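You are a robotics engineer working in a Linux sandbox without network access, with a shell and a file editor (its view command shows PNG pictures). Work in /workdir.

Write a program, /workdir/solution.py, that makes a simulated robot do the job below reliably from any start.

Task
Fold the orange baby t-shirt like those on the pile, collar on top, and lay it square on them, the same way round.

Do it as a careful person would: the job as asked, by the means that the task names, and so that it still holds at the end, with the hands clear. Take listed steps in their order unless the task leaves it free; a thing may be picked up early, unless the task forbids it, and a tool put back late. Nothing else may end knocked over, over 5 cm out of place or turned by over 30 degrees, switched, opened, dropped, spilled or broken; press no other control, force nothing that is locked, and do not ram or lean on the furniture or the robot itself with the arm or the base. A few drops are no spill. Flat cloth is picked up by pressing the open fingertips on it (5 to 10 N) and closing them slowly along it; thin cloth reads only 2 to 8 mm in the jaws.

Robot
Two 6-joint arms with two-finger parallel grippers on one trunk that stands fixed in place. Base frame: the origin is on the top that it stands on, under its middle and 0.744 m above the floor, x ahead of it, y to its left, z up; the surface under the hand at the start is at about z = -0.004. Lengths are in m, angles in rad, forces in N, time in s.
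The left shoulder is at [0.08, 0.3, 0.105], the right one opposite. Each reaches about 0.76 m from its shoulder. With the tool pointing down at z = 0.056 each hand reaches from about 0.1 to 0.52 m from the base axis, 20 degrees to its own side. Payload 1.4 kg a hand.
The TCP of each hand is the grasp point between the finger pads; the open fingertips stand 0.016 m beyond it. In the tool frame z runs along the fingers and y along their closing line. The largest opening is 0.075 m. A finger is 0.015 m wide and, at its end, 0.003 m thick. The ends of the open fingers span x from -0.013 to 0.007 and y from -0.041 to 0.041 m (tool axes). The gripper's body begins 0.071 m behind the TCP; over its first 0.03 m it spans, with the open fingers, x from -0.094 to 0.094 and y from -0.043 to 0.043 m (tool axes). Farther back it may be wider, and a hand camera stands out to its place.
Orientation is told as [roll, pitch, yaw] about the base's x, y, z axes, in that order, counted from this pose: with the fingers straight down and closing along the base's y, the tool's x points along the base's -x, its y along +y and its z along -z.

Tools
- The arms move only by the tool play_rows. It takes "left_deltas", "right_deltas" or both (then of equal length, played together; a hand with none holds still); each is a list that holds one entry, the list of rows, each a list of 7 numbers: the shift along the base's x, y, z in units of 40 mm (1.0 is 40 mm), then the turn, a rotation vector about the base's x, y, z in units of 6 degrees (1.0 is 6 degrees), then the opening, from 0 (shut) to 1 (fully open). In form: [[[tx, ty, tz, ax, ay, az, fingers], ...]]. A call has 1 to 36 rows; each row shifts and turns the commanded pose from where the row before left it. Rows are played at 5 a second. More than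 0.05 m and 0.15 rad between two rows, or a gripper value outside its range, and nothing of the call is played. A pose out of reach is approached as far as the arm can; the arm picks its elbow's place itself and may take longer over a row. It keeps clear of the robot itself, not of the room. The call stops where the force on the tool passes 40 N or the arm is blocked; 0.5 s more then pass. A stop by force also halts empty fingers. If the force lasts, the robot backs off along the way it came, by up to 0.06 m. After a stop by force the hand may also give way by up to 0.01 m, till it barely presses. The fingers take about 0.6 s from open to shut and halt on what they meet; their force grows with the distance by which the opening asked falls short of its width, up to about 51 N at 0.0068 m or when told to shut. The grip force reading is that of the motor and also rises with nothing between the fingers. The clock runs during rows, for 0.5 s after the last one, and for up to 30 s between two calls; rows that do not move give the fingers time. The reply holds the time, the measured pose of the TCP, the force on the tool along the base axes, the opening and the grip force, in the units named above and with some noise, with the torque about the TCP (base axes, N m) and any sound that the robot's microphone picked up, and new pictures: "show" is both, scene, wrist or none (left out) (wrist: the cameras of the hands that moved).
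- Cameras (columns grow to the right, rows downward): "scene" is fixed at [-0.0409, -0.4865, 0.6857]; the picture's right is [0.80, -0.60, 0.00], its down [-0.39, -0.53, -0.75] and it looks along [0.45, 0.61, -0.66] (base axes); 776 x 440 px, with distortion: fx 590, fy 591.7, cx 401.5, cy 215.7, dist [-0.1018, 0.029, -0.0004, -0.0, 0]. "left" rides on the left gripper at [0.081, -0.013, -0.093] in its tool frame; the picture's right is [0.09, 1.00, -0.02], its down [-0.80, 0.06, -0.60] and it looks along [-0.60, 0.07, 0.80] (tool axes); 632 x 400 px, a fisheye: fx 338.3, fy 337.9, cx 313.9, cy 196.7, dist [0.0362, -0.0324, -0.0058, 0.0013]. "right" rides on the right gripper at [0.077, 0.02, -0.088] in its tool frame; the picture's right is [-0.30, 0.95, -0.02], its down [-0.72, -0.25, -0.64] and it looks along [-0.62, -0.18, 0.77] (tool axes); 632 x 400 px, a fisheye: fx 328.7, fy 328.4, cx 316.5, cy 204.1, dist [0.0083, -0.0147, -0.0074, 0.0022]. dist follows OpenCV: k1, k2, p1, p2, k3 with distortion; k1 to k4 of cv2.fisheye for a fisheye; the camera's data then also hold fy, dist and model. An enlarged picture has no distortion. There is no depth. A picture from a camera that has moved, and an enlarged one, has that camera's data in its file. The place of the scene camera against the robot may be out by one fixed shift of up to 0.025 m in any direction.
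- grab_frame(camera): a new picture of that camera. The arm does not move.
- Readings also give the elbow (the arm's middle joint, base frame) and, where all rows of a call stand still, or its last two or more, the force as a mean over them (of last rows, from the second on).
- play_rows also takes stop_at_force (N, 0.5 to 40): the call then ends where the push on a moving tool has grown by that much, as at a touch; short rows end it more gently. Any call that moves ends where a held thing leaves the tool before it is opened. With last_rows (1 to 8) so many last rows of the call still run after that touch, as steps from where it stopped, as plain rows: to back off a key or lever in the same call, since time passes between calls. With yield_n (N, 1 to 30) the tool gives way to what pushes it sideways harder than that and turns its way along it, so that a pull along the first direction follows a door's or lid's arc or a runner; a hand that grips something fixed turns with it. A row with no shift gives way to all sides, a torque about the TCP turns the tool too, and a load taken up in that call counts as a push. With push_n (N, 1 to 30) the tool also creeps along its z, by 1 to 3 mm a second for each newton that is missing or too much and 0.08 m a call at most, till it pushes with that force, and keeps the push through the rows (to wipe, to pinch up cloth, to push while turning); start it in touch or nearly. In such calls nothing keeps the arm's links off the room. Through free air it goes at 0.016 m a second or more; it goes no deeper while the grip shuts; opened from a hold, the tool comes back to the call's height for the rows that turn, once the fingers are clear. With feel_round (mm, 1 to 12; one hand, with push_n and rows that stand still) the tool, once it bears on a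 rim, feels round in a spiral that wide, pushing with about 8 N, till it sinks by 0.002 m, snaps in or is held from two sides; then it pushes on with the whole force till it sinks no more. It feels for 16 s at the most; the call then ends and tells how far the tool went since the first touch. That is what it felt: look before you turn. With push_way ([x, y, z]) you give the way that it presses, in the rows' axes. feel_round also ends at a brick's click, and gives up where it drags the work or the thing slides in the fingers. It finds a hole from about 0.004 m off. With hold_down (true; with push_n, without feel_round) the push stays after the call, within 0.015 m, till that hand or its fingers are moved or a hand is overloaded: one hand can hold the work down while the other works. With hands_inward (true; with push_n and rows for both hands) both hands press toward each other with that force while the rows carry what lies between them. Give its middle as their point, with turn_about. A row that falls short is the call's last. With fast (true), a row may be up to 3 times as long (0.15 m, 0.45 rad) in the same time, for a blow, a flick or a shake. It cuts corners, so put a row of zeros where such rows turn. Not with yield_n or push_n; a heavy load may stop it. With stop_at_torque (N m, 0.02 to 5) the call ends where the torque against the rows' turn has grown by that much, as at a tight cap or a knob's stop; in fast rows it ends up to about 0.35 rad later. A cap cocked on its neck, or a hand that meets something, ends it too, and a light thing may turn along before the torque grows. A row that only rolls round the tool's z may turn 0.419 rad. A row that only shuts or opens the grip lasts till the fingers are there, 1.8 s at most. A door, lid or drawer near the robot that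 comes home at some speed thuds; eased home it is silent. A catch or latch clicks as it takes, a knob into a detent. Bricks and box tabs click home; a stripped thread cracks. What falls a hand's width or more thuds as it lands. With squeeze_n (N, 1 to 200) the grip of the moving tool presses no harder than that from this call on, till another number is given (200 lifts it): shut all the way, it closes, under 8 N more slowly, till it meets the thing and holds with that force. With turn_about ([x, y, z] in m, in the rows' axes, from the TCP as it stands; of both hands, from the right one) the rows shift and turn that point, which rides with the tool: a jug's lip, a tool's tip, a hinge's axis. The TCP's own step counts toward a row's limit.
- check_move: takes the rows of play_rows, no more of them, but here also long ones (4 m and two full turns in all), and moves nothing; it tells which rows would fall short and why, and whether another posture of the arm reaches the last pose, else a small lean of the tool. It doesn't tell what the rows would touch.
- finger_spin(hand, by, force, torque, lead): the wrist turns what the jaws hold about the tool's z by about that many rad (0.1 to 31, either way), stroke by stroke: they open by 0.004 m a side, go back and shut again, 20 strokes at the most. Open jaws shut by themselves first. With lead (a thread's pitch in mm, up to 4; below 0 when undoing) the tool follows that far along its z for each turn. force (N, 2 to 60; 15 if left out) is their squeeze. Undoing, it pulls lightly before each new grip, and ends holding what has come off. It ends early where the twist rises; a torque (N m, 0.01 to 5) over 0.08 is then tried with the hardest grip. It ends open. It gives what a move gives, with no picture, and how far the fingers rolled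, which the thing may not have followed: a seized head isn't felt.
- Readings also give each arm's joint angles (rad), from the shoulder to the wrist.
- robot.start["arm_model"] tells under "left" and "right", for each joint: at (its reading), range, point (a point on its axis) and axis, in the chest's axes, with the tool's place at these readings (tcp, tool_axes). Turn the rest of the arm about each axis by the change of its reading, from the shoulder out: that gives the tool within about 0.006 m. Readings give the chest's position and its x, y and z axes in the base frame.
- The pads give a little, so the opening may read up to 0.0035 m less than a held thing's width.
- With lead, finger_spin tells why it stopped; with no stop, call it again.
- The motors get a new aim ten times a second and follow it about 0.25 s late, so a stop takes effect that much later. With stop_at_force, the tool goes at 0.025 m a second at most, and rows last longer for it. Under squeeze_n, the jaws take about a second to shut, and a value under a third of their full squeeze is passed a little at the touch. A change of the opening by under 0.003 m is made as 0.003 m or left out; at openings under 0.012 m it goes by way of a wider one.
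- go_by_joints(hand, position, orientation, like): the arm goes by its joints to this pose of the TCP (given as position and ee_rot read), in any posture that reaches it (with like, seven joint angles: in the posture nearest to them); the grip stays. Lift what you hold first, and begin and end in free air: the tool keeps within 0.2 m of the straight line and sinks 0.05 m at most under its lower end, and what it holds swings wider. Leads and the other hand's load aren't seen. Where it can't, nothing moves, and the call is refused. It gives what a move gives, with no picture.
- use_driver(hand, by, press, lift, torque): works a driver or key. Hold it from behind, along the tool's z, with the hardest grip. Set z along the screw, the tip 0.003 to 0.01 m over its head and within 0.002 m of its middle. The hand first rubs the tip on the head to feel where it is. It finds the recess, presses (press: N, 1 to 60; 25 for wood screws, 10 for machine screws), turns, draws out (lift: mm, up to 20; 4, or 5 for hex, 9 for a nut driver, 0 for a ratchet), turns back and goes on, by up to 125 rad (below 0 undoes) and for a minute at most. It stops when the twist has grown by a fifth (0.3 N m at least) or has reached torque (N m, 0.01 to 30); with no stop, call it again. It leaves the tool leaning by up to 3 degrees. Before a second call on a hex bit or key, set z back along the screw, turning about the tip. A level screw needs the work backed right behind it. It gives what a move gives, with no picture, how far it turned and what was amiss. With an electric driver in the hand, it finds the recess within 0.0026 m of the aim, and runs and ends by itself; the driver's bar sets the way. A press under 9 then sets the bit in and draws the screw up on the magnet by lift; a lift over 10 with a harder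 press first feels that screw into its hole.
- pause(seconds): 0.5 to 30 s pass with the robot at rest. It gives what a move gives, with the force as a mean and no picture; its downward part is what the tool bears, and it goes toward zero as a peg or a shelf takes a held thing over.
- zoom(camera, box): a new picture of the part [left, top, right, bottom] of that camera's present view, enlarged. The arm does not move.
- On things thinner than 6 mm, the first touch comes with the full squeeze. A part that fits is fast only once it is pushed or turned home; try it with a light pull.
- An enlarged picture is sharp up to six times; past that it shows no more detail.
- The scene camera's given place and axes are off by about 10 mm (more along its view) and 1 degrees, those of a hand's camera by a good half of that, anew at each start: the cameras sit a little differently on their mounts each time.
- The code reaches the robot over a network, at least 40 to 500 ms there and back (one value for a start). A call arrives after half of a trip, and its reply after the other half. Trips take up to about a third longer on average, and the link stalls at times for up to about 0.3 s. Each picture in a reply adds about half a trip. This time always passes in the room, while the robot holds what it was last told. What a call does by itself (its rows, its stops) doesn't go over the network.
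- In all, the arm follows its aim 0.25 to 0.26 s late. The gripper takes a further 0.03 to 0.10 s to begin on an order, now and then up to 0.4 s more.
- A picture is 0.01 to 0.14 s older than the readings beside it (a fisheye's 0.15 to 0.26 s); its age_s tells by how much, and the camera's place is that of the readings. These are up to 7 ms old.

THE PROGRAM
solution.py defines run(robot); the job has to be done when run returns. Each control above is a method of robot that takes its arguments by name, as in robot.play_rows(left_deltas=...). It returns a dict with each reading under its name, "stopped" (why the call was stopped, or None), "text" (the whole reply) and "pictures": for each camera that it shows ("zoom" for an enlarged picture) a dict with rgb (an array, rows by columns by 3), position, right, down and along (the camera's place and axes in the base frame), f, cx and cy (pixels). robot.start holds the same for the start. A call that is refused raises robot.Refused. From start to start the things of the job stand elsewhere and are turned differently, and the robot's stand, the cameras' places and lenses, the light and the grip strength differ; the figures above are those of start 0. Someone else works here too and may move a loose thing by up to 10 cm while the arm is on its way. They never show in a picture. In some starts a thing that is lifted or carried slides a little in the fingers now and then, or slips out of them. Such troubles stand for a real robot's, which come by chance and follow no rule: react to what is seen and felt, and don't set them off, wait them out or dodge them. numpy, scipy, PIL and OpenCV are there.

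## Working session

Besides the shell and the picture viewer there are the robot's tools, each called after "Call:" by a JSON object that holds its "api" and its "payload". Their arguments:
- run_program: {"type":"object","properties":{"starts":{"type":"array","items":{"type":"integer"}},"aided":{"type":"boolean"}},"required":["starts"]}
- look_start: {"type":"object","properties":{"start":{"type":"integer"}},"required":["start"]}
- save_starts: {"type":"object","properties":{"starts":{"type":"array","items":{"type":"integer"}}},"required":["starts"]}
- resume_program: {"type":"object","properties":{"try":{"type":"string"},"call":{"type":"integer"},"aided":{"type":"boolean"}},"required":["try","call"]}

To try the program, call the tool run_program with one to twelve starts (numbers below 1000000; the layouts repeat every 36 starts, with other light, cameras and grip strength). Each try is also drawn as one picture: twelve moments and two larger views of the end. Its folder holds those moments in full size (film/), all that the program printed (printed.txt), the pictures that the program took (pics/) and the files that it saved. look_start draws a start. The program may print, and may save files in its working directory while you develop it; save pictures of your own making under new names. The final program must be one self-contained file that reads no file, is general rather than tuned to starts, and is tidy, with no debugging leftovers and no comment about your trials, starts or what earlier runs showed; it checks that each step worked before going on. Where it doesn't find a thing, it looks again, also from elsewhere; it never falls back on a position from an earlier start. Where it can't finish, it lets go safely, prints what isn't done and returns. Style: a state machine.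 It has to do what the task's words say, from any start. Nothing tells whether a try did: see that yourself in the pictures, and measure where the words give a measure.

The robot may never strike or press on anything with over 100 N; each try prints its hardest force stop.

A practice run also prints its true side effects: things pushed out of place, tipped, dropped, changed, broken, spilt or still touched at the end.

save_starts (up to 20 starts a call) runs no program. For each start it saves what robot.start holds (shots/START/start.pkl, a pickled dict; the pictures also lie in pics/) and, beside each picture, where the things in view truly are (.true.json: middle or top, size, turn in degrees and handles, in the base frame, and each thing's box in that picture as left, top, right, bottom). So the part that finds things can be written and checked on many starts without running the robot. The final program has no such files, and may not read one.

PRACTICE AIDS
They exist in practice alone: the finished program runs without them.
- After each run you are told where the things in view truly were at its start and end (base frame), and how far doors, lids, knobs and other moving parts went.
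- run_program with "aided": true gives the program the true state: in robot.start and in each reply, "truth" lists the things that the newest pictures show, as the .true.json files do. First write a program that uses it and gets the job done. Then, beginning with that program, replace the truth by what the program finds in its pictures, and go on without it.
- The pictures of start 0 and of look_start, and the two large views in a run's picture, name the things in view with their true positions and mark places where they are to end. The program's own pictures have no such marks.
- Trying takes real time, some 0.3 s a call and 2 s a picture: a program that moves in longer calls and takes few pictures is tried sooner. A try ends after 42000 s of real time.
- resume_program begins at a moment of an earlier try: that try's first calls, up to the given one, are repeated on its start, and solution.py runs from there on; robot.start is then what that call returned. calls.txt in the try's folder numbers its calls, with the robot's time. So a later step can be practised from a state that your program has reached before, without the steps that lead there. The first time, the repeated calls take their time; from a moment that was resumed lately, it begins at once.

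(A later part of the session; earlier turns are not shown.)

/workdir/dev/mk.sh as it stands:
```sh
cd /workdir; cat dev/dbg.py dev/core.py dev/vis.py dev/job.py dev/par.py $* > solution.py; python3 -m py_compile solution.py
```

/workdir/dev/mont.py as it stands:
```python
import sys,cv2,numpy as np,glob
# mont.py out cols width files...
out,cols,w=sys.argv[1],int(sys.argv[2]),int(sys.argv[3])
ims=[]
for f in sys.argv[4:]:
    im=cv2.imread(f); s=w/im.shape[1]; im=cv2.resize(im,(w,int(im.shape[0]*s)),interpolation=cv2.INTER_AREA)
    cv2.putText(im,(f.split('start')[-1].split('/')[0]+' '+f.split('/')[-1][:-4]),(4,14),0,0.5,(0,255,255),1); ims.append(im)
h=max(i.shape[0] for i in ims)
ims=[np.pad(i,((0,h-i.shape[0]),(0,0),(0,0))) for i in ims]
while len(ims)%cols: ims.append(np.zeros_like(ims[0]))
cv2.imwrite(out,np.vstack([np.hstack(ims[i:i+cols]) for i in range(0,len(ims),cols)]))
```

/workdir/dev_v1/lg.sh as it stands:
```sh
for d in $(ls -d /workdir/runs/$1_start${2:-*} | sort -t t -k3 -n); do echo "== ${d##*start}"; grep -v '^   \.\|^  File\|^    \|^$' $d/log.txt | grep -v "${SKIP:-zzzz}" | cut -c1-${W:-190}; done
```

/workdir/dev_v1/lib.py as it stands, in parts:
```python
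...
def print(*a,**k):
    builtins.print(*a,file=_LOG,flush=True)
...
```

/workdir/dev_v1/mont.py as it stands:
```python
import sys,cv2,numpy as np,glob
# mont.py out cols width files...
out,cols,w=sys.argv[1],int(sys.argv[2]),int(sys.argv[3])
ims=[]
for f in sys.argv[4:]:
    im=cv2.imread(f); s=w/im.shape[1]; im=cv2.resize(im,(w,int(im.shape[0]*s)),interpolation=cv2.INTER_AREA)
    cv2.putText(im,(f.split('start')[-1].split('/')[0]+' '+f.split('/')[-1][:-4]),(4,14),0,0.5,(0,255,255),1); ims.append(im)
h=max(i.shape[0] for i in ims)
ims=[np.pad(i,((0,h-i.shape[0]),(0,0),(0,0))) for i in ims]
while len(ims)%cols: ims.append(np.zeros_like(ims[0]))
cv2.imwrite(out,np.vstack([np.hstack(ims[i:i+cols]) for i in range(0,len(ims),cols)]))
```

```bash
cd /workdir && cat dev/job.py
```

```text
# ---------------------------------------------------------------- the job

TRIES = 4                                        # how often a state may be entered
PILE_HEIGHT, SHIRT_HEIGHT = 0.055, 0.03          # usual heights of the pile and of the folded shirt
PILE_PLACES = ((0.33, 0.42), (0.25, 0.55), (0.5, 0.3))               # where to look for the pile

# The side folds. Ways are (s, t, z) in the frame in which the strip is laid.
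SIDE_GRIP = {"left": (0.026, -0.077), "right": (0.324, -0.063)}      # on the flat shirt's right fold line
STRIP_PLACE, STRIP_YAW = (0.16, 0.075), -22                          # where neither arm is in the other's way
SIDE_WAY = {
    "left": [(0.022, 0.0, 0.25), (0.022, -0.07, 0.315), (0.022, -0.07, 0.287), (0.022, 0.03, 0.195),
             (0.022, 0.086, 0.157), (0.022, -0.001, 0.082), (0.022, -0.041, 0.04), (0.022, -0.076, 0.012)],
    "right": [(0.328, 0.0, 0.25), (0.328, -0.07, 0.315), (0.328, -0.09, 0.285), (0.32, -0.04, 0.195),
              (0.328, 0.073, 0.131), (0.328, 0.017, 0.068), (0.328, -0.028, 0.032), (0.328, -0.063, 0.012)]}

# The half fold. Ways are (s, z, lean) in the frame on top of the pile.
HALF_GRIP = (0.165, 0.05)                        # s and t of the fingertips on the strip
EDGE_TILT = -36                                  # lays the fingers' long edges along the fold
FOLD_LINE, _, FOLD_UP = tool(0, EDGE_TILT) * [[-1], [1], [1]]
SPOUT = 0.027                                    # how far held cloth stands out of the jaws before it hangs
HANGER = -HALF_GRIP[1] * FOLD_LINE - SPOUT * FOLD_UP                 # the point that it hangs from, in the tool frame
SQUARE_FOLD = (HANGER, FOLD_LINE, [2, 2, 2])
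LEVEL_FOLD = (HANGER, FOLD_LINE, [0.6, 0.6, 2])
# The hanging ends are lowered behind the pile and drawn over its edge; where there's no room they are set down on it.
DRAW_OVER = np.array([(-0.045, 0.18, 0), (-0.045, 0.125, 0), (-0.03, 0.108, 0), (0.035, 0.103, 0), (0.1, 0.08, 15)])
SET_DOWN = np.array([(0.05, 0.18, -20), (0.003, 0.17, -25), (-0.007, 0.135, -30), (0.058, 0.11, -25), (0.118, 0.063, 0)])
LAY_END = np.array([(0.155, 0.06, -80), (0.161, 0.04, -40), (0.155, 0.022, 0), (0.143, 0.03, 40), (0.134, 0.045, 80)])
Way = namedtuple("Way", "side lean knots")


def half_hold(side, frame, s, z, lean=0.0, care=SQUARE_FOLD):
    """The pose from which the half fold hangs at s and z, with the fingers pointing to a side and leaning forward."""
    rot = turn(np.radians(lean) * frame.v) @ tool(frame.yaw - 90 * side, EDGE_TILT)
    return Pose(frame(s, 0, z - SPOUT * np.cos(np.radians(lean))) - rot @ HANGER, rot, care)


def fold_angles(side, frame, rot):
    """How far a held half fold slopes, is turned against the frame and leans forward, in degrees."""
    line, up = side * rot @ FOLD_LINE, rot @ FOLD_UP
    return np.degrees([np.arcsin(line[2]), np.arctan2(-line @ frame.u, line @ frame.v), np.arctan2(up @ frame.u, up[2])])


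def left_goals(poses):
    return [{"left": pose} for pose in poses]


class Job:
    """The state machine. Each state does one step, checks it and returns the next state."""

    def __init__(self, robot):
        self.rig = Rig(robot)
        self.shirt = self.strip = self.pile = self.way = None
        self.visits = Counter()
        self.resume = self.survey                # where to go on from with empty hands
        self.undone = "the shirt is neither folded nor on the pile"
        D.job = self  #DEV

    def run(self):
        state = self.survey
        while state:
            self.visits[state.__name__] += 1
            D.tag = state.__name__  #DEV
            if self.visits[state.__name__] > TRIES:
                print(f"The step '{state.__name__}' does not work.")
                state = self.finish
            try:
                state = state()
            except (Trouble, self.rig.robot.Refused, ValueError) as trouble:
                print(f"Trouble in the step '{state.__name__}': {trouble}")
                log('?? ' + traceback.format_exc())  #DEV
                state = None if state == self.finish else self.recover
        print(f"Not done: {self.undone}." if self.undone else "The shirt is folded and lies on the pile.")

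    # ---- helpers

    def park(self, hand):
        self.rig.travel({hand: Pose(np.array([0.33, 0.18 * SIDE[hand] - 0.12, 0.15]), tool(0, 10))})

    def lift_poses(self, way):
        """Lift the half fold off the table and carry it to over the pile."""
        strip = Frame(self.strip(HALF_GRIP[0], 0), self.strip.yaw)
        under = Frame(self.pile(0.1, 0) * [1, 1, 0] + strip.origin * UP, self.pile.yaw)
        top = self.pile.origin[2] - strip.origin[2] + 0.185
        return [half_hold(way.side, strip.toward(under, f), 0, z, way.lean * f, LEVEL_FOLD)
                for f, z in zip(np.r_[0, 0, np.linspace(0, 1, 6)], [0.05, 0.11, 0.19] + 5 * [top])]

    def lay_poses(self, way, last_lean=25):
        """Lay the hanging shirt down from the collar to the fold."""
        poses = [half_hold(way.side, self.pile, s, z, way.lean + lean, LEVEL_FOLD if z > 0.175 or s < -0.04 else SQUARE_FOLD)
                 for s, z, lean in way.knots]
        lean = way.lean + last_lean
        s, z = (np.interp(lean, LAY_END[:, 2], LAY_END[:, i]) for i in (0, 1))
        return poses + [half_hold(way.side, Frame(self.pile(s, -0.005 * way.side), self.pile.yaw), 0, z, lean)]

    def fold_errors(self, way, poses):
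        """The fold's angles against the pile, as the wrist can manage them along the poses."""
        arm = self.rig.arms["left"]
        return np.array([fold_angles(way.side, self.pile, arm.pose(posture["left"]).rot)
                         for posture in self.rig.postures(left_goals(poses), afresh=True)[1:]])

    def put_down(self):
        """Lays what the hands hold back where it was taken, and lifts them clear."""
        rig = self.rig
        holding = [h for h in HANDS if rig.holds(h)]
        if holding and self.resume == self.survey:
            rise = min(max(rig.tip(h)[2] for h in holding) - rig.table, 0.2)
            rig.move([{h: Pose(self.shirt(*SIDE_GRIP[h], 0.012) + f * rise * (self.shirt.v + UP), tool(self.shirt.yaw))
                       for h in holding} for f in (0.7, 0)], step=0.02)
        elif holding and self.resume == self.check_strip:
            tip = rig.tip("left")
            rig.move(left_goals([half_hold(self.way.side, self.strip, HALF_GRIP[0] + ahead, z) for ahead, z in (
                (0, tip[2] - rig.table), (min(tip[2] - rig.table, 0.14), 0.02))]), step=0.02)
        low = [h for h in HANDS if h in holding or rig.tip(h)[2] < rig.table + 0.04]
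        if low:
            rig.let_go(low, opening=0.6)

    # ---- states

    def survey(self):
        """Looks at the flat shirt from many sides, which also tells where the arms truly are."""
        rig, sights = self.rig, []
        star = np.array([0.26, 0.04, rig.table])
        for hand in HANDS[::-1]:
            views = [(-25, 0.33), (25, 0.25), (-50, 0.28), (-110, 0.25)]
            for yaw, distance in views:
                bearing = (yaw - 7 * (self.visits["survey"] - 1)) * SIDE[hand]
                picture = rig.look(hand, rig.facing(hand, star, bearing, distance))
                sight = picture and sight_flat_shirt(picture, rig.table)
                if sight and sight["fit"] > 0.8:
                    sights.append(dict(sight, hand=hand, motors=rig.motors(hand)))
                    star = picture.starred(picture.orange, rig.table)[2].origin
                elif len(views) < 7:
                    log('no sight', hand, yaw, bool(picture), sight and sight['fit'])  #DEV
                    views.append((yaw / 2 - 10, distance + 0.02))
                    middle = picture and picture.middle(picture.orange, rig.table)
                    star = star if middle is None else middle - [0.04, 0, 0]
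            if hand == "right":
                self.park(hand)
        enough = all(sum(sight["hand"] == h for sight in sights) > 1 for h in HANDS)
        found = enough and calibrate(rig.arms, sights, rig.table)
        rig.travel({"left": Pose(np.array([0.25, 0.18, 0.14]), tool(-10, 10)),
                    "right": Pose(np.array([0.44, -0.34, 0.1]), tool(0, 10))})
        if not found:
            return self.survey
        self.shirt, rig.table = found[0], found[0].origin[2]
        for hand in HANDS:
            rig.set_errors(hand, found[1][hand])
        if D.truth: log('shirt', diff(self.shirt, true_shirt()))  #DEV
        return self.pinch_side

    def pinch_side(self):
        """Pinches the right fold line at the shoulder and at the hem, each after a last look from just above."""
        rig, holding = self.rig, {}
        for hand, grip in SIDE_GRIP.items():
            if not rig.holds(hand):
                hover = Pose(self.shirt(*grip, 0.05), tool(self.shirt.yaw), LEVEL_JAWS)
                if not rig.travel(dict(holding, **{hand: hover}), {hand: 0.55}):
                    raise Trouble("the shirt is out of reach")
                picture = rig.picture(hand)
                points = picture.outline(picture.orange, rig.table + 0.002)
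                seen, fit = align(points[np.linalg.norm(points - self.shirt(*grip), axis=1) < 0.2], OUTLINE, self.shirt)
                log('again', hand[0], round(fit, 2), ints((self.shirt.local(seen(*grip))[:2] - grip) * 1e3), round(seen.yaw - self.shirt.yaw))  #DEV
                if fit < 0.45 or np.linalg.norm(seen(*grip) - self.shirt(*grip)) > 0.045:
                    raise Trouble("the shirt is no longer where it was")
                self.shirt = seen
                force = min(7 + self.visits["pinch_side"], 10)
                if rig.pinch(hand, Pose(seen(*grip), tool(seen.yaw), LEVEL_JAWS), force, other_goal=holding) < 0.0022:
                    rig.let_go([hand], opening=0.55)
                    return self.pinch_side
            holding[hand] = rig.aim(hand)
        return self.fold_sides

    def fold_sides(self):
        """Lifts the shirt, so that the right side hangs behind, and lays it down over its left side."""
        rig = self.rig
        strip = Frame([*STRIP_PLACE, rig.table], STRIP_YAW)
        halfway = self.shirt.toward(strip, 0.5)
        goals = [{h: Pose(halfway(SIDE_WAY[h][0][0], -0.05, 0.11), tool(halfway.yaw)) for h in HANDS}]
        goals += [{h: Pose(strip(*knot), tool(strip.yaw)) for h, knot in zip(HANDS, knots)}
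                  for knots in zip(*SIDE_WAY.values())]
        rig.move(goals[:3], step=0.025, settle=2)
        if not all(map(rig.holds, HANDS)):
            raise Trouble("the shirt slipped out")
        rig.move(goals[3:], step=0.02)
        self.strip, self.resume = strip, self.find_pile
        self.undone = "the shirt's sides are folded, but it is not on the pile"
        rig.let_go(HANDS, -0.015 * strip.v)
        self.park("right")
        return self.find_pile

    def find_pile(self):
        """Looks at the pile from two sides; with the shirt in the hand, from beside it."""
        rig, carrying = self.rig, self.rig.holds("left")
        top = rig.table + PILE_HEIGHT
        for place in PILE_PLACES:
            middle, pictures = self.pile(0.089, 0) if carrying else np.array([*place, top]), []
            for bearing, aside, height in ((-100, 0.0, 0.3), (-100, 0.09, 0.26), (100, 0.09, 0.26),
                                           (70, 0.13, 0.24), (-70, 0.13, 0.24)):
                if carrying:
                    beside = Frame(middle - (height - 0.09) * self.way.side * self.pile.v, self.pile.yaw)
                    pose = half_hold(self.way.side, beside, np.sign(bearing) * aside, 0.19, 0, LEVEL_FOLD)
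                else:
                    pose = rig.above("left", middle, bearing, aside, height)
                pictures.append(rig.look("left", pose))
                middle = pictures[-1].middle(pictures[-1].blue, top) if pictures[-1] else middle
                if middle is None:
                    break
                pile = locate_folded(pictures[1:], "blue", top)
                if pile:
                    self.pile = rig.pile = pile
                    if D.truth: log('pile', diff(self.pile, true_pile()))  #DEV
                    return self.choose_way if carrying else self.check_strip
        return self.find_pile

    def check_strip(self):
        """Finds the strip's middle line, and checks that it is as long and as narrow as it should be."""
        rig = self.rig
        self.resume = self.check_strip
        middle = self.strip(STRIP_LENGTH / 2, 0)
        for bearing, distance in ((-90, 0.31), (-75, 0.34), (-105, 0.36)):
            picture = rig.look("left", rig.facing("left", middle, self.strip.yaw + bearing, distance))
            strip = picture and measure_strip(picture, rig.table, self.strip.yaw)
            if strip:
                self.strip = strip
                return self.choose_way
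            seen = picture and picture.middle(picture.orange, rig.table)
            middle = middle if seen is None else seen
        return self.check_strip

    def choose_way(self):
        """Picks the hold and the lean with which the wrist keeps the fold most nearly level and square."""
        rig, carrying, ways = self.rig, self.rig.holds("left"), []
        s, t, _ = self.pile.local(rig.arms["left"].foot)
        roomy = np.hypot(max(-0.085 - s, 0), max(abs(t) - 0.08, 0)) > 0.045
        for side, lean in ((1, 0), (1, -60), (-1, 0), (-1, 30)):
            if carrying and side != self.way.side:
                continue
            way = Way(side, lean, (DRAW_OVER if roomy else SET_DOWN).copy())
            slopes, turns, leans = self.fold_errors(way, self.lift_poses(way) + self.lay_poses(way))[-6:].T
            cost = (np.average(np.hypot(slopes, turns), weights=[1, 1, 2, 4, 6, 6]) - 0.5 * side
                    + 0.08 * np.maximum(-leans[-2:], 0).mean() + 0.01 * abs(leans).mean())
            way.knots[:2, 0] -= roomy * 0.045 * abs(np.sin(np.radians(turns[0])))      # a turned fold needs more room
            for ahead in (0, 0.01, 0.02):
                ways.append((cost + 200 * ahead, way._replace(knots=way.knots + [ahead, 0, 0])))
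        for _, way in sorted(ways, key=lambda entry: entry[0]):
            log('way', way.side, way.lean, 'd' if roomy else 't', round(way.knots[-1, 0] * 1e3), round(_, 1), ints(self.fold_errors(way, self.lift_poses(way) + self.lay_poses(way))[-7:]))  #DEV
            poses = self.lift_poses(way)[-1 if carrying else 0:] + self.lay_poses(way)
            if rig.free(rig.plan(left_goals(poses), afresh=not carrying)):
                self.way = way
                return self.carry if carrying else self.pinch_half
        raise Trouble("the pile is out of reach")

    def pinch_half(self):
        """Pinches all layers across the middle of the strip, with the tips and the heels of the fingers."""
        rig, strip, side = self.rig, self.strip, self.way.side
        picture = rig.look("left", half_hold(side, strip, HALF_GRIP[0], 0.06))
        if not picture:
            raise Trouble("the shirt is out of reach")
        s, t, _ = strip.local(picture.outline(picture.orange, rig.table + 0.006)).T
        astray = np.minimum(abs(abs(t) - 0.073), abs(abs(s - STRIP_LENGTH / 2) - STRIP_LENGTH / 2)) > 0.022
        log('hover', len(s), round(astray.sum() / max(len(s), 1), 2))  #DEV
        if len(s) < 20 or astray.mean() > 0.25:
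            return self.check_strip
        width = rig.pinch("left", half_hold(side, strip, HALF_GRIP[0], 0), 20, -0.04 * side * strip.v)
        if width < (0.005 if self.visits["pinch_half"] < 3 else 0.002):
            rig.let_go(["left"], opening=1.0)
            return self.check_strip
        return self.carry

    def carry(self):
        """Lifts the shirt, which folds it in half, takes it over the pile and sees whether that is still there."""
        rig, poses = self.rig, self.lift_poses(self.way)
        nearest = np.argmin([np.linalg.norm(pose.tip - rig.tip("left")) for pose in poses])
        rig.move(left_goals(poses[nearest:]), step=0.025, settle=2)
        if not rig.holds("left"):
            raise Trouble("the shirt slipped out")
        picture = rig.picture("left")
        beyond = overhang(picture, picture.blue, self.pile, -0.005)
        log('hang', beyond is not None and ints(beyond * 1e3), D.truth and true_local(Frame(rig.tip('left') - HALF_GRIP[1] * self.way.side * self.pile.v, self.pile.yaw)))  #DEV
        in_place = beyond is not None and beyond.max() < 0.02
        return self.lay if in_place or self.visits["carry"] > 1 else self.find_pile

    def lay(self):
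        rig, way = self.rig, self.way
        lean = self.fold_errors(way, [rig.aim("left")] + self.lay_poses(way))[-1, 2]
        rig.move(left_goals(self.lay_poses(way, lean - way.lean)), step=0.02)
        self.resume, self.undone = self.check_stack, "the shirt is on the pile, but was not seen to lie square on it"
        return self.release

    def release(self):
        """Opens with the lower finger at rest, and sweeps the fold forward as the hand leaves."""
        rig, forward = self.rig, self.pile.u
        tip, rot, _ = rig.aim("left")
        rise = 0.019 * rot[:, 1] * rot[2, 1] + 0.002 * UP
        path = rig.postures(left_goals([Pose(tip + f * rise, rot, SQUARE_FOLD) for f in (0.25, 0.5, 0.75, 1)]))
        rig.play(path[1:], [{"left": opening} for opening in (0.15, 0.275, 0.4, 0.5)])
        rig.shift(["left"], [s * forward + z * UP for s, z in ((0.02, 0.008), (0.06, 0.014), (0.08, 0.07), (0.06, 0.13))],
                  SQUARE_FOLD, step=0.015)
        return self.check_stack

    def check_stack(self):
        """Sees from above whether the shirt's print is on top and its edges are over those of the pile."""
        rig, pile = self.rig, self.pile
        rig.pile = Frame(pile(0, 0, SHIRT_HEIGHT), pile.yaw)
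        for bearing in (-100, 100):
            picture = rig.look("left", rig.above("left", rig.pile(0.089, 0), bearing * self.way.side, 0, 0.28))
            if picture:
                edges = overhang(picture, picture.orange, pile, SHIRT_HEIGHT / 2)
                star = picture.starred(picture.orange, rig.pile.origin[2])
                log('seen', edges is not None and ints(edges * 1e3), star and ints(pile.local(star[2].origin) * 1e3))  #DEV
                if D.truth: log('end', true_local(true_pile(), 2), 'blue', diff(true_pile(), D.pile0))  #DEV
                if star and edges is not None and abs(edges).max() < 0.025:
                    self.undone = None
                    break
        return self.finish

    def recover(self):
        """Goes on with what the hands still hold, or else puts it down and looks again."""
        if self.resume == self.survey and all(map(self.rig.holds, HANDS)):
            return self.fold_sides
        if self.resume == self.check_strip and self.rig.holds("left"):
            return self.carry
        if self.resume == self.check_stack and self.rig.holds("left"):
            return self.release
        self.put_down()
        return self.resume

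    def finish(self):
        self.put_down()
        for hand in HANDS[::-1]:
            self.park(hand)


def run(robot):
    Job(robot).run()
```

```bash
cd /workdir && cat dev/dbg.py && cat dev/ends.py && cat dev/lg.sh && bash dev/mk.sh
```

```text
import traceback,os,time,pickle,numpy as np,cv2
_LOG=open('log.txt','a'); np.set_printoptions(suppress=True,linewidth=170)
def log(*a,**k): print(*a,file=_LOG,flush=True,**k)
def ints(a): return str(np.round(a).astype(int).tolist()).replace(' ','')
class D: n=0; truth=[]; calls=0
def start_no():
    try: return int(os.getcwd().split('start')[-1].split('_')[0])
    except ValueError: return int(os.environ['START'])
def logcall(b,path):
    r=b.reading; D.calls=D.k; save_state()
    if r['stopped'] or any('reach' in k for k in r): log('   !! call',r['stopped'],[(k[:5],r[k]) for k in r if 'reach' in k])
    log('   .',D.calls,r['time_s'],*[(h[0],np.round((b.tip(h)-b.aim(h)[0])*1e3).astype(int).tolist(),round(r[h+'_ft_force'][2]),round(b.width(h)*1e3,1)) for h in path],*[r[k] for k in r if 'sound' in k])
def snap(b,tag,cams=('scene',)):
    for c in cams:
        r=b.robot.grab_frame(camera=c); D.truth=(r.get('truth') or [])+D.truth; pic=r['pictures'][c]
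        cv2.imwrite(f'{D.n:02d}_{tag}_{c}.png',pic['rgb'][:,:,::-1])
        pickle.dump(dict(pic=pic,truth=r.get('truth'),r={k:v for k,v in b.reading.items() if k!='pictures'}),open(f'{D.n:02d}_{tag}_{c}.pkl','wb'))
    D.n+=1
def thing(name): return [t for t in D.truth if name in t['name']][0]
def true_shirt():
    o=thing('orange'); n=np.array(o['neck']); c=np.array(o['own_corners']); return Frame(np.r_[n[:2],o['centre'][2]-0.002],heading((c[0]+c[1])/2-n))
def true_pile():
    p=thing('blue'); return Frame(np.array(p['centre'])-0.089*unit(p['yaw']-90)+0.01*UP,p['yaw']-90)
def true_local(F,n=3):
    o=thing('orange'); return ints(F.local(o['own_corners']+[o['neck']])[:,:n]*1e3)
def keep(b,h,p):
    r=b.reading; D.truth=(r.get('truth') or [])+D.truth
    pickle.dump(dict(pic=r['pictures'][h],pose=(p.place,p.axes),table=b.table,truth=r.get('truth'),motors=b.motors(h)),open(f'{D.n:02d}_{D.tag}_{h}.pkl','wb')); cv2.imwrite(f'{D.n:02d}_{D.tag}_{h}.png',p.rgb[:,:,::-1]); D.n+=1
def diff(A,B): return ints([*B.local(A.origin)*1e3,A.yaw-B.yaw])
D.tag='v'
def _pack(o):
    if isinstance(o,dict): return {k:_pack(v) for k,v in o.items() if k not in ('pictures','robot')}
    if hasattr(o,'_fields'): return {'__n':type(o).__name__,'v':_pack(list(o))}
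    if isinstance(o,(list,tuple)): return type(o)(_pack(v) for v in o)
    if hasattr(o,'__self__'): return {'__m':o.__name__}
    if type(o).__name__ in globals() and hasattr(o,'__dict__'): return {'__c':type(o).__name__,**_pack(o.__dict__)}
    return None if callable(o) else o
def _unpack(o):
    if isinstance(o,dict):
        d={k:_unpack(v) for k,v in o.items()}
        if '__n' in d: return globals()[d['__n']](*d['v'])
        if '__c' not in d: return d
        c=globals()[d.pop('__c')]; x=c.__new__(c); x.__dict__.update(d); return x
    return type(o)(_unpack(v) for v in o) if isinstance(o,(list,tuple)) else o
class Proxy:
    def __init__(s,r): s.r=r; s.start=r.start; s.Refused=r.Refused; D.k=0
    def __getattr__(s,n):
        def f(**k):
            D.k+=1; out=getattr(s.r,n)(**k); D.truth=((out.get('truth') or [])+D.truth)[:40]; return out
        return f
def save_state():
    if getattr(D,'job',None): D.states[D.k]=(_pack(D.job),D.truth[:12],_pack(D.pile0))
D.states={}
def load_state(robot,run,call):
    j,D.truth,p=pickle.load(open(f'/workdir/runs/{run}/states.pkl','rb'))[call]; D.pile0=_unpack(p); j=_unpack(j); j.rig.robot=robot; j.visits=Counter(j.visits); j.resume=getattr(j,j.resume['__m']); D.job=j; D.k=call; return j
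def dev_run(main,robot):
    D.truth=robot.start.get('truth') or []
    try:
        try: D.pile0=D.truth and true_pile()
        except IndexError: D.pile0=None
        main(Proxy(robot))
    except Exception:
        import traceback; log('?? '+traceback.format_exc())
    pickle.dump(D.states,open('states.pkl','wb'))
def variant(name):
    for i in range(999):
        try: os.close(os.open(f'/tmp/variant_{name}_{i}',os.O_CREAT|os.O_EXCL)); return i
        except FileExistsError: pass
def zoom_at(b,h,c,tag,half=.14,flip=True):
    p=Picture(b.robot.grab_frame(camera=h)['pictures'][h],b.arms[h].camera(b.motors(h))); u,v=p.pixels(c[None])[0]; w=330*half/np.linalg.norm(c-p.place)
    box=[int(np.clip(x,0,m)) for x,m in zip((u-w,v-.63*w,u+w,v+.63*w),(632,400,632,400))]
    if box[2]-box[0]<20 or box[3]-box[1]<20: return
    r=b.robot.zoom(camera=h,box=box); k=-1 if flip else 1; cv2.imwrite(f'{D.n:02d}_{tag}.png',r['pictures']['zoom']['rgb'][::k,::k,::-1]); D.n+=1
def side_view(b,P,tag='side'):
    c=P(.089,0,.015); a=heading(c-b.arms['right'].foot); d=max(.2,np.linalg.norm(c-b.arms['right'].foot)-.62)
    b.travel({'right':(c-d*unit(a)+.10*UP,tool(a,70))},{'right':1.}); zoom_at(b,'right',c,tag)
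def watch(b,P):
    c=P(.07,0,.05); a=heading(c-np.array([.3,-.3,0])); a+=np.clip(P.yaw+90-a,-12,25); d=max(.3,np.linalg.norm(c-b.arms['right'].foot)-.45)
    b.travel({'right':Pose(c-d*unit(a)+.08*UP,tool(a,60))},{'right':1.}); zoom_at(b,'right',c,'w',.17)
import pickle,glob,sys,os
exec(open('/workdir/dev/core.py').read())
I=lambda a:','.join(str(int(round(x))) for x in a)
for d0 in sorted(glob.glob(f'/workdir/runs/{sys.argv[1]}_start*'),key=lambda p:int(p.split('start')[-1])):
    k=int(d0.split('start')[-1]); T=[t for f in sorted(glob.glob(d0+'/*_check_stack_left.pkl'))[::-1] for t in pickle.load(open(f,'rb'))['truth'] or []]
    try: o=[t for t in T if 'orange' in t['name']][0]; p=[t for t in T if 'blue' in t['name']][0]
    except IndexError: print(k,'-',open(d0+'/log.txt').read().strip().split('\n')[-1][:100]); continue
    F=Frame(p['centre'],p['yaw']-90); c=F.local(o['corners'])[:,:2]*1e3; c=c[np.argsort(np.arctan2(c[:,1],c[:,0]))]; w=F.local(o['own_corners']+[o['neck']])[:,:2]*1e3
    L=open(d0+'/log.txt').read().split('\n'); g=lambda key:([l for l in L if l.startswith(key)] or ['? ? ? ?'])[-1].split()
    print(f'{k}({k%36})',*g('way')[1:3],g('way')[3][0],g('strip')[1][5:-1],'w',g('shut')[2],'| C',*map(I,c),'| hem',I(w[0]),I(w[1]),'sl',I(w[2]),I(w[3]),'n',I(w[4]),'top',round((o['top_z']-p['foot_top_z'][1])*1e3),'' if g('end')[-1]=='[0,0,0,0]' else 'blue'+g('end')[-1])
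for d in $(ls -d /workdir/runs/$1_start${2:-*} | sort -t t -k3 -n); do k=${d##*start}; echo "== $k ($((k%36)))"; grep -v '^   \.\|^  File\|^    \|^$\|Traceback' $d/log.txt | grep -v "${SKIP:-^calib\|^pile\|^shirt}" | sed 's/, /,/g; s/  */ /g' | uniq -w 60 | cut -c1-${W:-170}; done
```

Call:
{"api": "run_program", "payload": {"starts": [160,150], "aided": true}}

```text
start 160: the program ran to its end; ended at 155 s after 95 calls; force stops 0; side effects: none; picture: runs/044_start160/film.png
truly, at the start (base frame, m): orange baby t-shirt middle [0.243, 0.023, -0.002], its own corners (two of the hem, then the upper outer ends) [[0.369, -0.165, -0.002], [0.46, 0.088, 0.0], [0.231, 0.249, -0.001], [0.09, -0.144, -0.001]], the middle of its top edge [0.092, 0.077, -0.003], 100% lying open; folded blue baby t-shirt middle [0.258, 0.385, 0.046], turned 50.0 degrees; folded yellow baby t-shirt middle [0.254, 0.383, 0.026], turned 51.0 degrees; folded green baby t-shirt middle [0.262, 0.383, 0.006], turned 48.0 degrees
truly, at the end (base frame, m): orange baby t-shirt middle [0.272, 0.373, 0.069], its own corners (two of the hem, then the upper outer ends) [[0.168, 0.36, 0.058], [0.229, 0.456, 0.067], [0.251, 0.356, 0.062], [0.232, 0.398, 0.063]], the middle of its top edge [0.212, 0.431, 0.064], 31% lying open; folded blue baby t-shirt middle [0.258, 0.385, 0.046], turned 50.0 degrees; folded yellow baby t-shirt middle [0.254, 0.383, 0.026], turned 51.0 degrees; folded green baby t-shirt middle [0.262, 0.383, 0.006], turned 48.0 degrees
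The shirt is folded and lies on the pile.

start 150: the program ran to its end; ended at 128 s after 82 calls; force stops 0; side effects: none; picture: runs/044_start150/film.png
truly, at the start (base frame, m): orange baby t-shirt middle [0.347, 0.028, -0.004], its own corners (two of the hem, then the upper outer ends) [[0.513, -0.125, -0.004], [0.542, 0.142, -0.002], [0.282, 0.245, -0.003], [0.237, -0.17, -0.003]], the middle of its top edge [0.187, 0.045, -0.005], 100% lying open; folded blue baby t-shirt middle [0.393, 0.396, 0.044], turned 78.0 degrees; folded yellow baby t-shirt middle [0.389, 0.401, 0.024], turned 79.0 degrees
truly, at the end (base frame, m): orange baby t-shirt middle [0.416, 0.39, 0.067], its own corners (two of the hem, then the upper outer ends) [[0.331, 0.361, 0.061], [0.337, 0.433, 0.062], [0.401, 0.345, 0.064], [0.389, 0.422, 0.066]], the middle of its top edge [0.331, 0.418, 0.063], 27% lying open; folded blue baby t-shirt middle [0.393, 0.396, 0.044], turned 78.0 degrees; folded yellow baby t-shirt middle [0.389, 0.401, 0.024], turned 79.0 degrees
The shirt is folded and lies on the pile.
```

```bash
cd /workdir && SKIP=zzz bash dev/lg.sh 044 && python3 dev/ends.py 044 && python3 dev/tv.py 2 400 blue 0.018 .14 runs/044_*/*_check_stack_left.pkl
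```

```text
== 150 (6)
calib [2. 2. 3. 7. 2. 1. 3. 1.] size 1.0 [ 0. -0. -0. -0.3 0.7 -0.2] [-0. 0. 0. 1.1 -1.6 -1.1]
shirt [-6,2,2,0]
again l 0.82 [-2,-5] 0
shut l 2.9 [0,0,-2] [0,-1,0] F 8
again r 0.86 [-16,0] 1
shut r 3.4 [-7,-2,-7] [0,-10,0] F 6
 chk left hand would fall short: row 21 (row 21: joint 6 at its end (1 is at the shoulder); short by 0.065 m and 2.007 rad; another posture of the arm reaches the last po
 chk left hand would fall short: row 24 (row 24: joint 6 at its end (1 is at the shoulder); short by 0.068 m and 2.304 rad; another posture of the arm reaches the last po
pile fit blue 2 1.0 dh -1 miss 0.5
pile [-7,2,-4,0]
strip [336,145,142,137] [[332,-14],[345,20],[104,-38],[69,26],[4,12]]
way 1 0 d 100 -0.1 [[0,0,0],[0,2,3],[0,3,2],[0,1,4],[0,0,0],[0,0,15],[0,0,24]]
hover 393 0.24
shut l 6.7 [-9,3,-1] [1,0,1] F 20
hang [-6,-7,-7,-11] [[20,-43,-134],[10,24,-143],[11,-47,-58],[-8,26,-79],[-32,10,-130]]
seen [-18,5,20,-8] [136,5,30]
end [[36,-47],[27,25],[107,-48],[80,25],[24,9]] blue [0,0,0,0]
== 160 (16)
calib [5. 1. 2. 4. 1. 1. 3. 1.] size 0.995 [ 0. -0. 0.1 -2.2 -0.5 -0.6] [-0.1 -0. 0.1 2.6 0.5 1.5]
shirt [-2,0,0,1]
again l 0.92 [-4,2] 0
shut l 3.4 [3,-4,-1] [0,21,0] F 7
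again r 0.99 [-9,-11] 1
shut r 2.9 [4,1,-1] [0,6,0] F 5
pile fit blue 2 0.97 dh 1 miss 0.2
pile [-1,-3,-4,1]
strip [322,185,172,155] [[328,-43],[336,6],[103,-26],[72,21],[2,9]]
way 1 0 d 100 8.2 [[1,15,3],[4,58,6],[6,48,23],[14,2,60],[8,4,45],[1,1,44],[0,1,33]]
hover 345 0.3
strip [331,171,158,140] [[326,-44],[334,5],[101,-27],[70,20],[0,8]]
way 1 0 d 100 8.2 [[1,15,3],[4,58,6],[6,48,23],[14,2,60],[8,4,45],[1,1,44],[0,1,33]]
hover 350 0.24
shut l 6.6 [-12,3,-1] [1,0,1] F 21
hang [-9,-4,-4,-8] [[33,-81,-133],[1,35,-142],[31,-23,-55],[0,13,-81],[-15,-1,-132]]
seen [-18,11,14,4] [137,2,30]
end [[36,-77],[21,36],[102,-27],[61,-7],[24,6]] blue [0,0,0,0]
150(6) 1 0 d 145,142,137 w 6.7 | C -56,-69 87,-66 94,74 -66,70 | hem -53,-47 -62,25 sl 18,-48 -9,25 n -65,9 top 37 
160(16) 1 0 d 171,158,140 w 6.6 | C -62,-73 86,-71 99,83 -67,75 | hem -53,-77 -68,36 sl 13,-27 -28,-7 n -65,6 top 39 
```

View /workdir/dev/m.png

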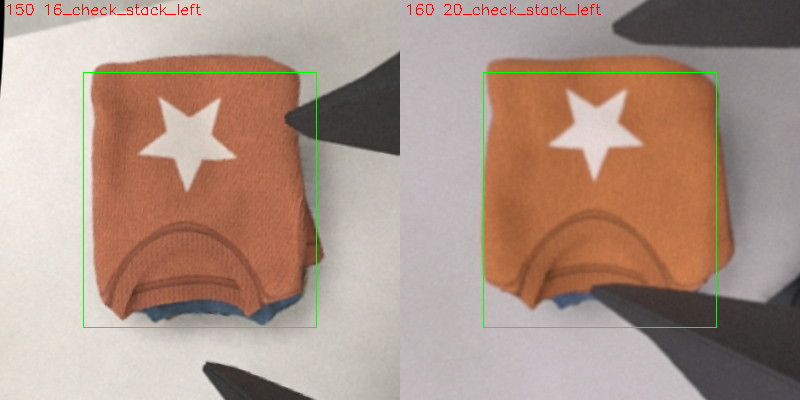

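View /workdir/runs/044_start160/film.png

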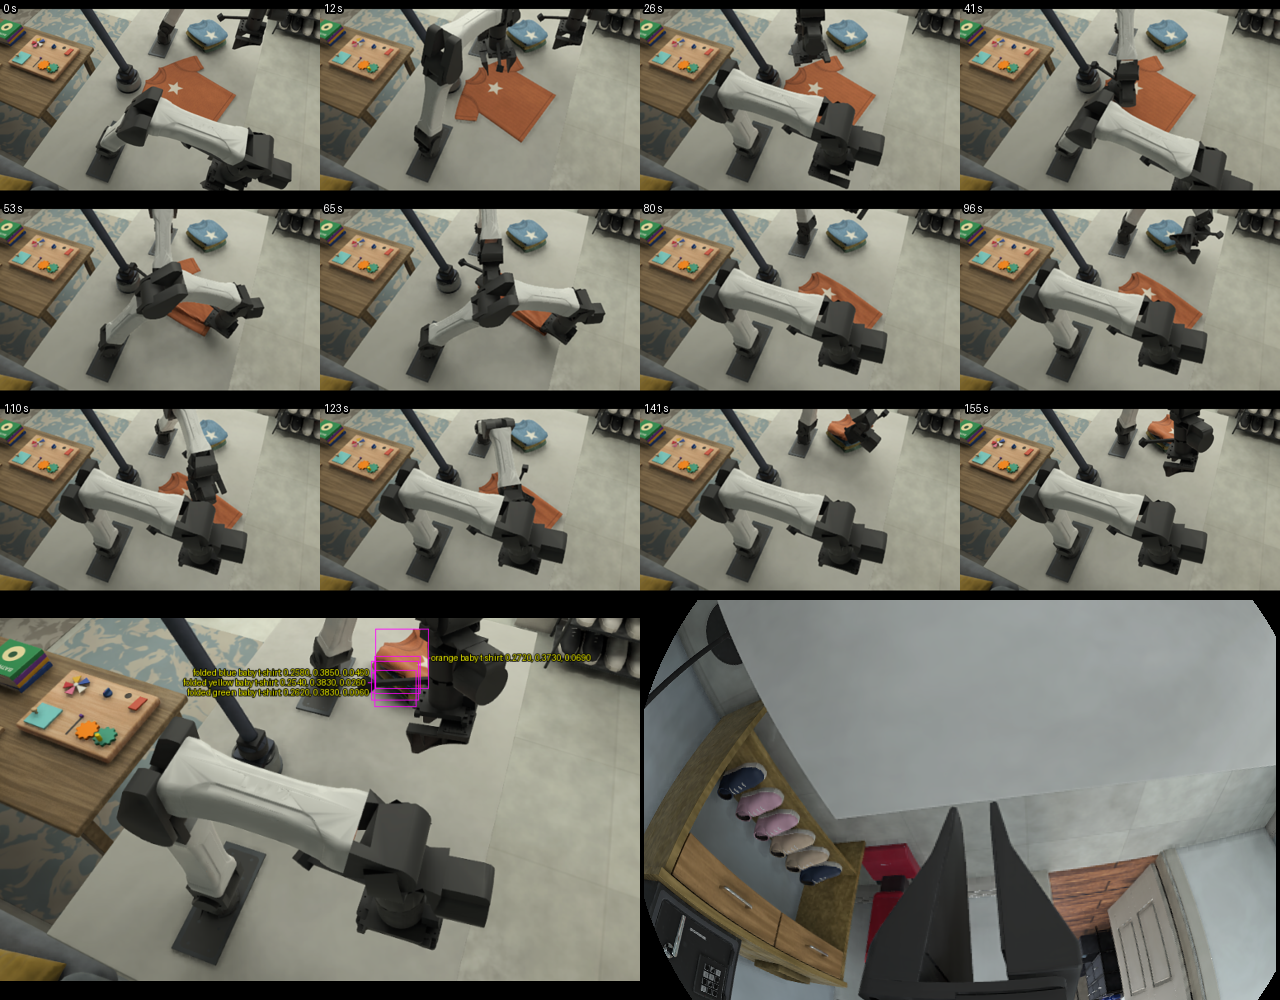

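```bash
cd /workdir && ls runs/043_start160 | tr '\n' ' '; echo; ls runs/044_start160 | tr '\n' ' '; echo; sed 's/_check_stack_left/_end_left/' dev/ends.py > /tmp/ends_old.py; python3 /tmp/ends_old.py 043; python3 /tmp/ends_old.py 042; cat dev/off.py; cat dev/tv.py
```

```text
00_v_right.pkl 00_v_right.png 01_v_right.pkl 01_v_right.png 02_v_right.pkl 02_v_right.png 03_v_right.pkl 03_v_right.png 04_v_left.pkl 04_v_left.png 05_v_left.pkl 05_v_left.png 06_v_left.pkl 06_v_left.png 07_v_left.pkl 07_v_left.png 08_pile_left.pkl 08_pile_left.png 09_pile_left.pkl 09_pile_left.png 10_pile_left.pkl 10_pile_left.png 11_hover_left.pkl 11_hover_left.png 12_hover_right.pkl 12_hover_right.png 13_strip_left.pkl 13_strip_left.png 14_over_left.pkl 14_over_left.png 15_laid_left.pkl 15_laid_left.png 16_end_left.pkl 16_end_left.png 17_end_left.pkl 17_end_left.png calls.txt film film.png log.txt pics printed.txt solution.py states.pkl 
00_survey_right.pkl 00_survey_right.png 01_survey_right.pkl 01_survey_right.png 02_survey_right.pkl 02_survey_right.png 03_survey_right.pkl 03_survey_right.png 04_survey_left.pkl 04_survey_left.png 05_survey_left.pkl 05_survey_left.png 06_survey_left.pkl 06_survey_left.png 07_survey_left.pkl 07_survey_left.png 08_pinch_side_left.pkl 08_pinch_side_left.png 09_pinch_side_right.pkl 09_pinch_side_right.png 10_find_pile_left.pkl 10_find_pile_left.png 11_find_pile_left.pkl 11_find_pile_left.png 12_find_pile_left.pkl 12_find_pile_left.png 13_check_strip_left.pkl 13_check_strip_left.png 14_check_strip_left.pkl 14_check_strip_left.png 15_check_strip_left.pkl 15_check_strip_left.png 16_pinch_half_left.pkl 16_pinch_half_left.png 17_check_strip_left.pkl 17_check_strip_left.png 18_pinch_half_left.pkl 18_pinch_half_left.png 19_carry_left.pkl 19_carry_left.png 20_check_stack_left.pkl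 20_check_stack_left.png calls.txt film film.png log.txt pics printed.txt solution.py states.pkl 
147(3) 1 0 d 148,139,127 w 7.0 | C -52,-79 89,-51 88,83 -72,65 | hem -59,-13 -69,16 sl 26,-42 -32,29 n -75,0 top 39 
159(15) 1 0 d 154,142,126 w 7.0 | C -54,-82 89,-56 88,76 -72,65 | hem -58,-24 -69,23 sl 33,-45 -23,23 n -73,5 top 35 
160(16) 1 0 d 166,160,152 w 8.3 | C -32,-110 81,-72 79,88 -70,74 | hem -62,-72 -70,34 sl 2,-27 -40,-31 n -66,-13 top 37 
162(18) 1 0 d 157,149,138 w 8.3 | C -61,-75 95,-67 103,79 -47,84 | hem -60,-69 -51,31 sl -3,-13 -35,-58 n -55,-9 top 46 
166(22) 1 0 t 156,142,123 w 7.2 | C -49,-87 92,-69 96,77 -59,70 | hem -45,-48 -48,40 sl 19,-39 -32,8 n -63,4 top 36 
170(26) 1 0 d 157,148,136 w 7.2 | C -52,-83 86,-62 94,81 -63,78 | hem -58,-27 -66,41 sl 37,-38 -18,25 n -65,0 top 35 
183(3) 1 0 d 146,142,135 w 6.4 | C -42,-98 84,-66 78,79 -80,73 | hem -71,-35 -81,25 sl -12,-29 -58,-36 n -75,4 top 43 
195(15) 1 0 d 154,148,140 w 6.5 | C -62,-84 83,-65 80,78 -79,75 | hem -77,-27 -82,36 sl 41,-39 -29,17 n -77,-8 top 32 
196(16) 1 0 d 166,158,147 w 6.8 | C -34,-107 82,-62 91,76 -75,87 | hem -32,-27 -77,44 sl 3,-16 -58,-67 n -70,8 top 38 
198(18) 1 0 d 152,146,139 w 6.6 | C -51,-100 79,-62 97,75 -48,99 | hem -8,2 -76,28 sl 0,-22 -34,-56 n -64,32 top 45 blue[1,1,0,0]
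202(22) 1 0 t 153,149,143 w 6.3 | C -44,-84 90,-66 100,85 -60,76 | hem -51,-49 -57,54 sl 21,-30 -20,11 n -63,6 top 36 
206(26) 1 0 d 154,149,143 w 7.3 | C -58,-88 82,-67 87,80 -76,69 | hem -67,-45 -79,30 sl 22,-38 -38,16 n -69,2 top 37 
146(2) 1 0 d 145,138,128 w 6.3 | C -67,-86 87,-72 86,66 -93,42 | hem -61,-37 -72,23 sl 16,-52 -30,22 n -79,-2 top 34 
149(5) 1 0 t 145,140,133 w 7.1 | C -69,-68 88,-62 92,68 -88,57 | hem -42,-50 -47,23 sl 7,-48 -31,38 n -70,16 top 37 
150(6) 1 0 d 144,138,129 w 7.7 | C -62,-78 88,-57 87,74 -92,57 | hem -54,-49 -70,19 sl 0,-55 -35,28 n -79,12 top 37 
151(7) -1 0 d 145,138,128 w 7.1 | C -82,-84 89,-81 93,57 -64,87 | hem -54,-39 -55,14 sl -48,-23 -52,21 n -88,-6 top 33 
155(11) 1 -60 d 149,138,123 w 6.4 | C -85,-84 73,-59 70,71 -107,58 | hem -64,-30 -68,75 sl 2,-46 -66,35 n -98,-1 top 36 blue[5,0,0,-1]
159(15) 1 0 d 150,146,140 w 6.8 | C -65,-92 83,-59 82,69 -75,91 | hem -64,-30 -79,75 sl 13,-36 -63,14 n -87,6 top 35 
160(16) 1 0 d 171,155,133 w 5.5 | C -83,-85 85,-56 79,83 -66,94 | hem -77,-87 -76,39 sl -46,3 -71,-70 n -87,-4 top 39 
162(18) 1 0 d 145,138,129 w 7.6 | C -58,-110 31,-7 -32,117 -165,41 | hem -111,-66 -150,3 sl -78,-28 -108,-69 n -142,-22 top 48 blue[68,3,0,-26]
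163(19) 1 -60 d 146,137,125 w 7.4 | C -86,-85 82,-62 65,68 -104,51 | hem -59,-32 -73,24 sl -9,-55 -54,26 n -96,-8 top 34 blue[0,-2,0,1]
164(20) -1 0 t 155,149,140 w 6.6 | C -72,-80 92,-69 95,66 -74,73 | hem -39,-40 -51,28 sl 18,-46 -42,22 n -77,14 top 34 
166 - <run_path>.Trouble: the pile is out of reach
170(26) 1 0 d 154,145,133 w 5.3 | C -67,-97 67,-67 82,72 -80,89 | hem -82,-24 -69,89 sl -35,-2 -85,-53 n -91,22 top 36 blue[6,-8,0,4]
import os,sys; os.environ.setdefault('START','0'); os.chdir('/tmp')
for f in('dbg','core','vis','job'): exec(open(f'/workdir/dev/{f}.py').read())
log=print
def gaps(rig,p,n=3):
    (l,_),(r,_)=(rig.arms[h].body(p[h]) for h in HANDS); m=np.vstack([l,r,POST[:,:1]*UP]); a,b=PAIRS; g=np.linalg.norm(m[a]-m[b],axis=1)-RADII[a]-RADII[b]
    return [(int(a[i]),int(b[i])-24,round(g[i]*1e3)) for i in np.argsort(g)[:n]]
import sys,pickle,os
exec(open('/workdir/dev/core.py').read()+open('/workdir/dev/vis.py').read())
# tv.py cols px what dz half files... : top views in the frame of the true pile (what=blue) or round the shirt (orange); dz over its top
def top(f,what,dz,half,px):
    d=pickle.load(open(f,'rb')); c=Picture(d['pic'],d.get('pose')); T=[t for t in (d.get('truth') or []) if what in t['name']]
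    if not T: T=[t for t in d['all'] if what in t['name']]
    o=T[0]; F=Frame(np.array(o['centre'])+(.01+dz)*UP,o['yaw']-90) if what=='blue' else Frame(o['centre'][:2]+[d['table']+dz],d.get('yaw',0))
    g=np.linspace(half,-half,px); S,Tt=np.meshgrid(g,g,indexing='ij'); uv=c.pixels(F(S[...,None],Tt[...,None])).astype(np.float32)
    im=cv2.remap(c.rgb,uv[...,0],uv[...,1],cv2.INTER_LINEAR)[:,:,::-1].copy(); P=lambda s,t:(int((half-t)/2/half*px),int((half-s)/2/half*px))
    L=.089 if what=='blue' else .178; cv2.rectangle(im,P(L,.0815),P(-L,-.0815),(0,255,0),1)
    cv2.putText(im,f.split('/')[-2].split('start')[-1]+' '+f.split('/')[-1][:-4],(4,14),0,0.5,(0,0,255),1); return im
if __name__=='__main__':
    cols=int(sys.argv[1]); ims=[top(f,sys.argv[3],float(sys.argv[4]),float(sys.argv[5]),int(sys.argv[2])) for f in sys.argv[6:]]
    while len(ims)%cols: ims.append(ims[0]*0)
    cv2.imwrite('/workdir/dev/m.png',np.vstack([np.hstack(ims[i:i+cols]) for i in range(0,len(ims),cols)]))
```

```bash
cd /workdir && python3 dev/mont.py dev/m.png 3 420 runs/044_start160/1[0-8]*.png
```

```text
(no output)
```

View /workdir/dev/m.png

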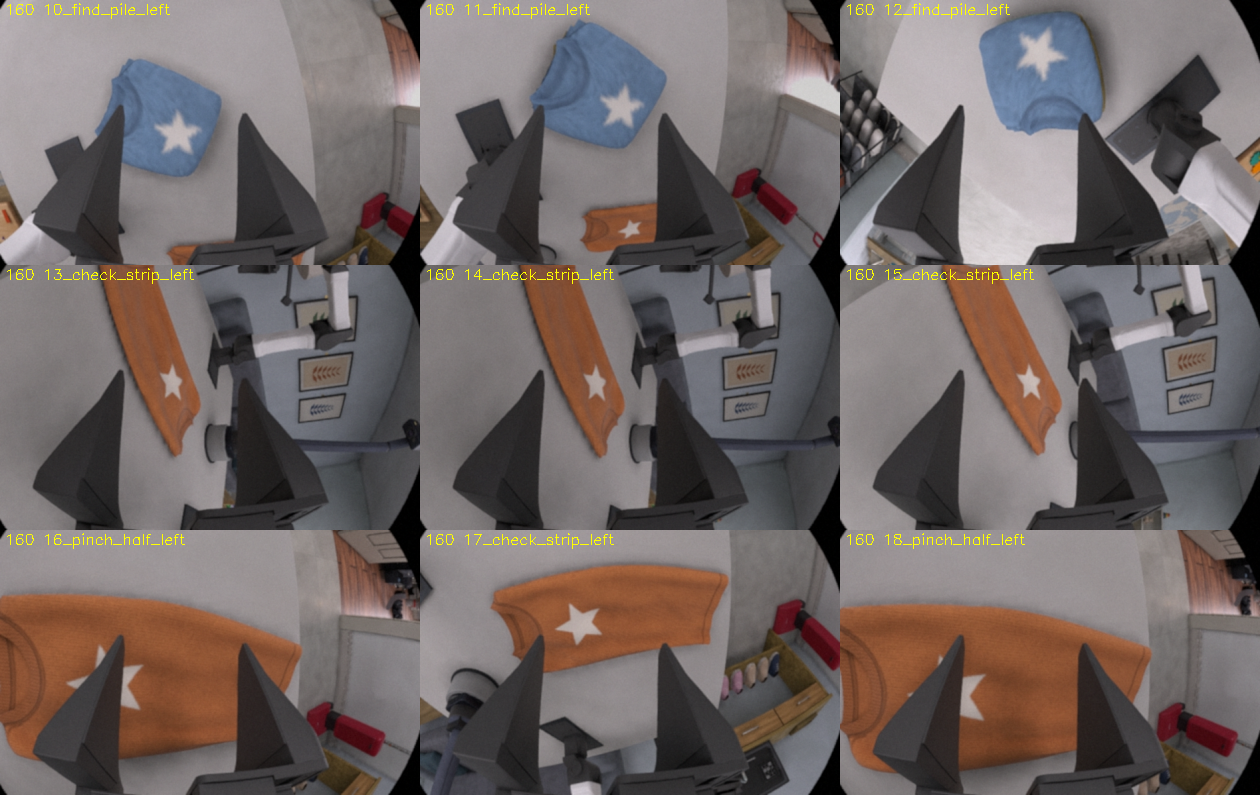

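```bash
cd /workdir && python3 -c "
import pickle
d=pickle.load(open('runs/044_start150/16_check_stack_left.pkl','rb'))
for t in d['truth'][:2]: print(t)
"; cat dev/feas4.py
```

```text
{'name': 'orange baby t-shirt', 'centre': [0.416, 0.39, 0.067], 'corners': [[0.324, 0.34, 0.078], [0.464, 0.313, 0.081], [0.5, 0.449, 0.076], [0.343, 0.478, 0.064]], 'top_z': 0.091, 'own_corners': [[0.331, 0.361, 0.061], [0.337, 0.433, 0.062], [0.401, 0.345, 0.064], [0.389, 0.422, 0.066]], 'lies_open': 0.27, 'neck': [0.331, 0.418, 0.063]}
{'name': 'folded blue baby t-shirt', 'centre': [0.393, 0.396, 0.044], 'size': [0.163, 0.178, 0.02], 'yaw': 78.0, 'tilt': 0, 'foot_top_z': [0.034, 0.054]}
exec(open('/workdir/dev/off.py').read()); exec(open('/workdir/dev/layouts.py').read())
class R:
    def check_move(**k): return dict(text='')
for k in map(int,sys.argv[1:]) if sys.argv[1:] else range(36):
    R.start=pickle.load(open(f'/workdir/shots/{k}/start.pkl','rb')); D.truth=LAYOUTS[k]; j=Job(R); j.pile=j.rig.pile=true_pile(); j.rig.table=true_shirt().origin[2]
    j.strip=Frame([*STRIP_PLACE,j.rig.table],STRIP_YAW); print(k,end=' '); j.choose_way()
```

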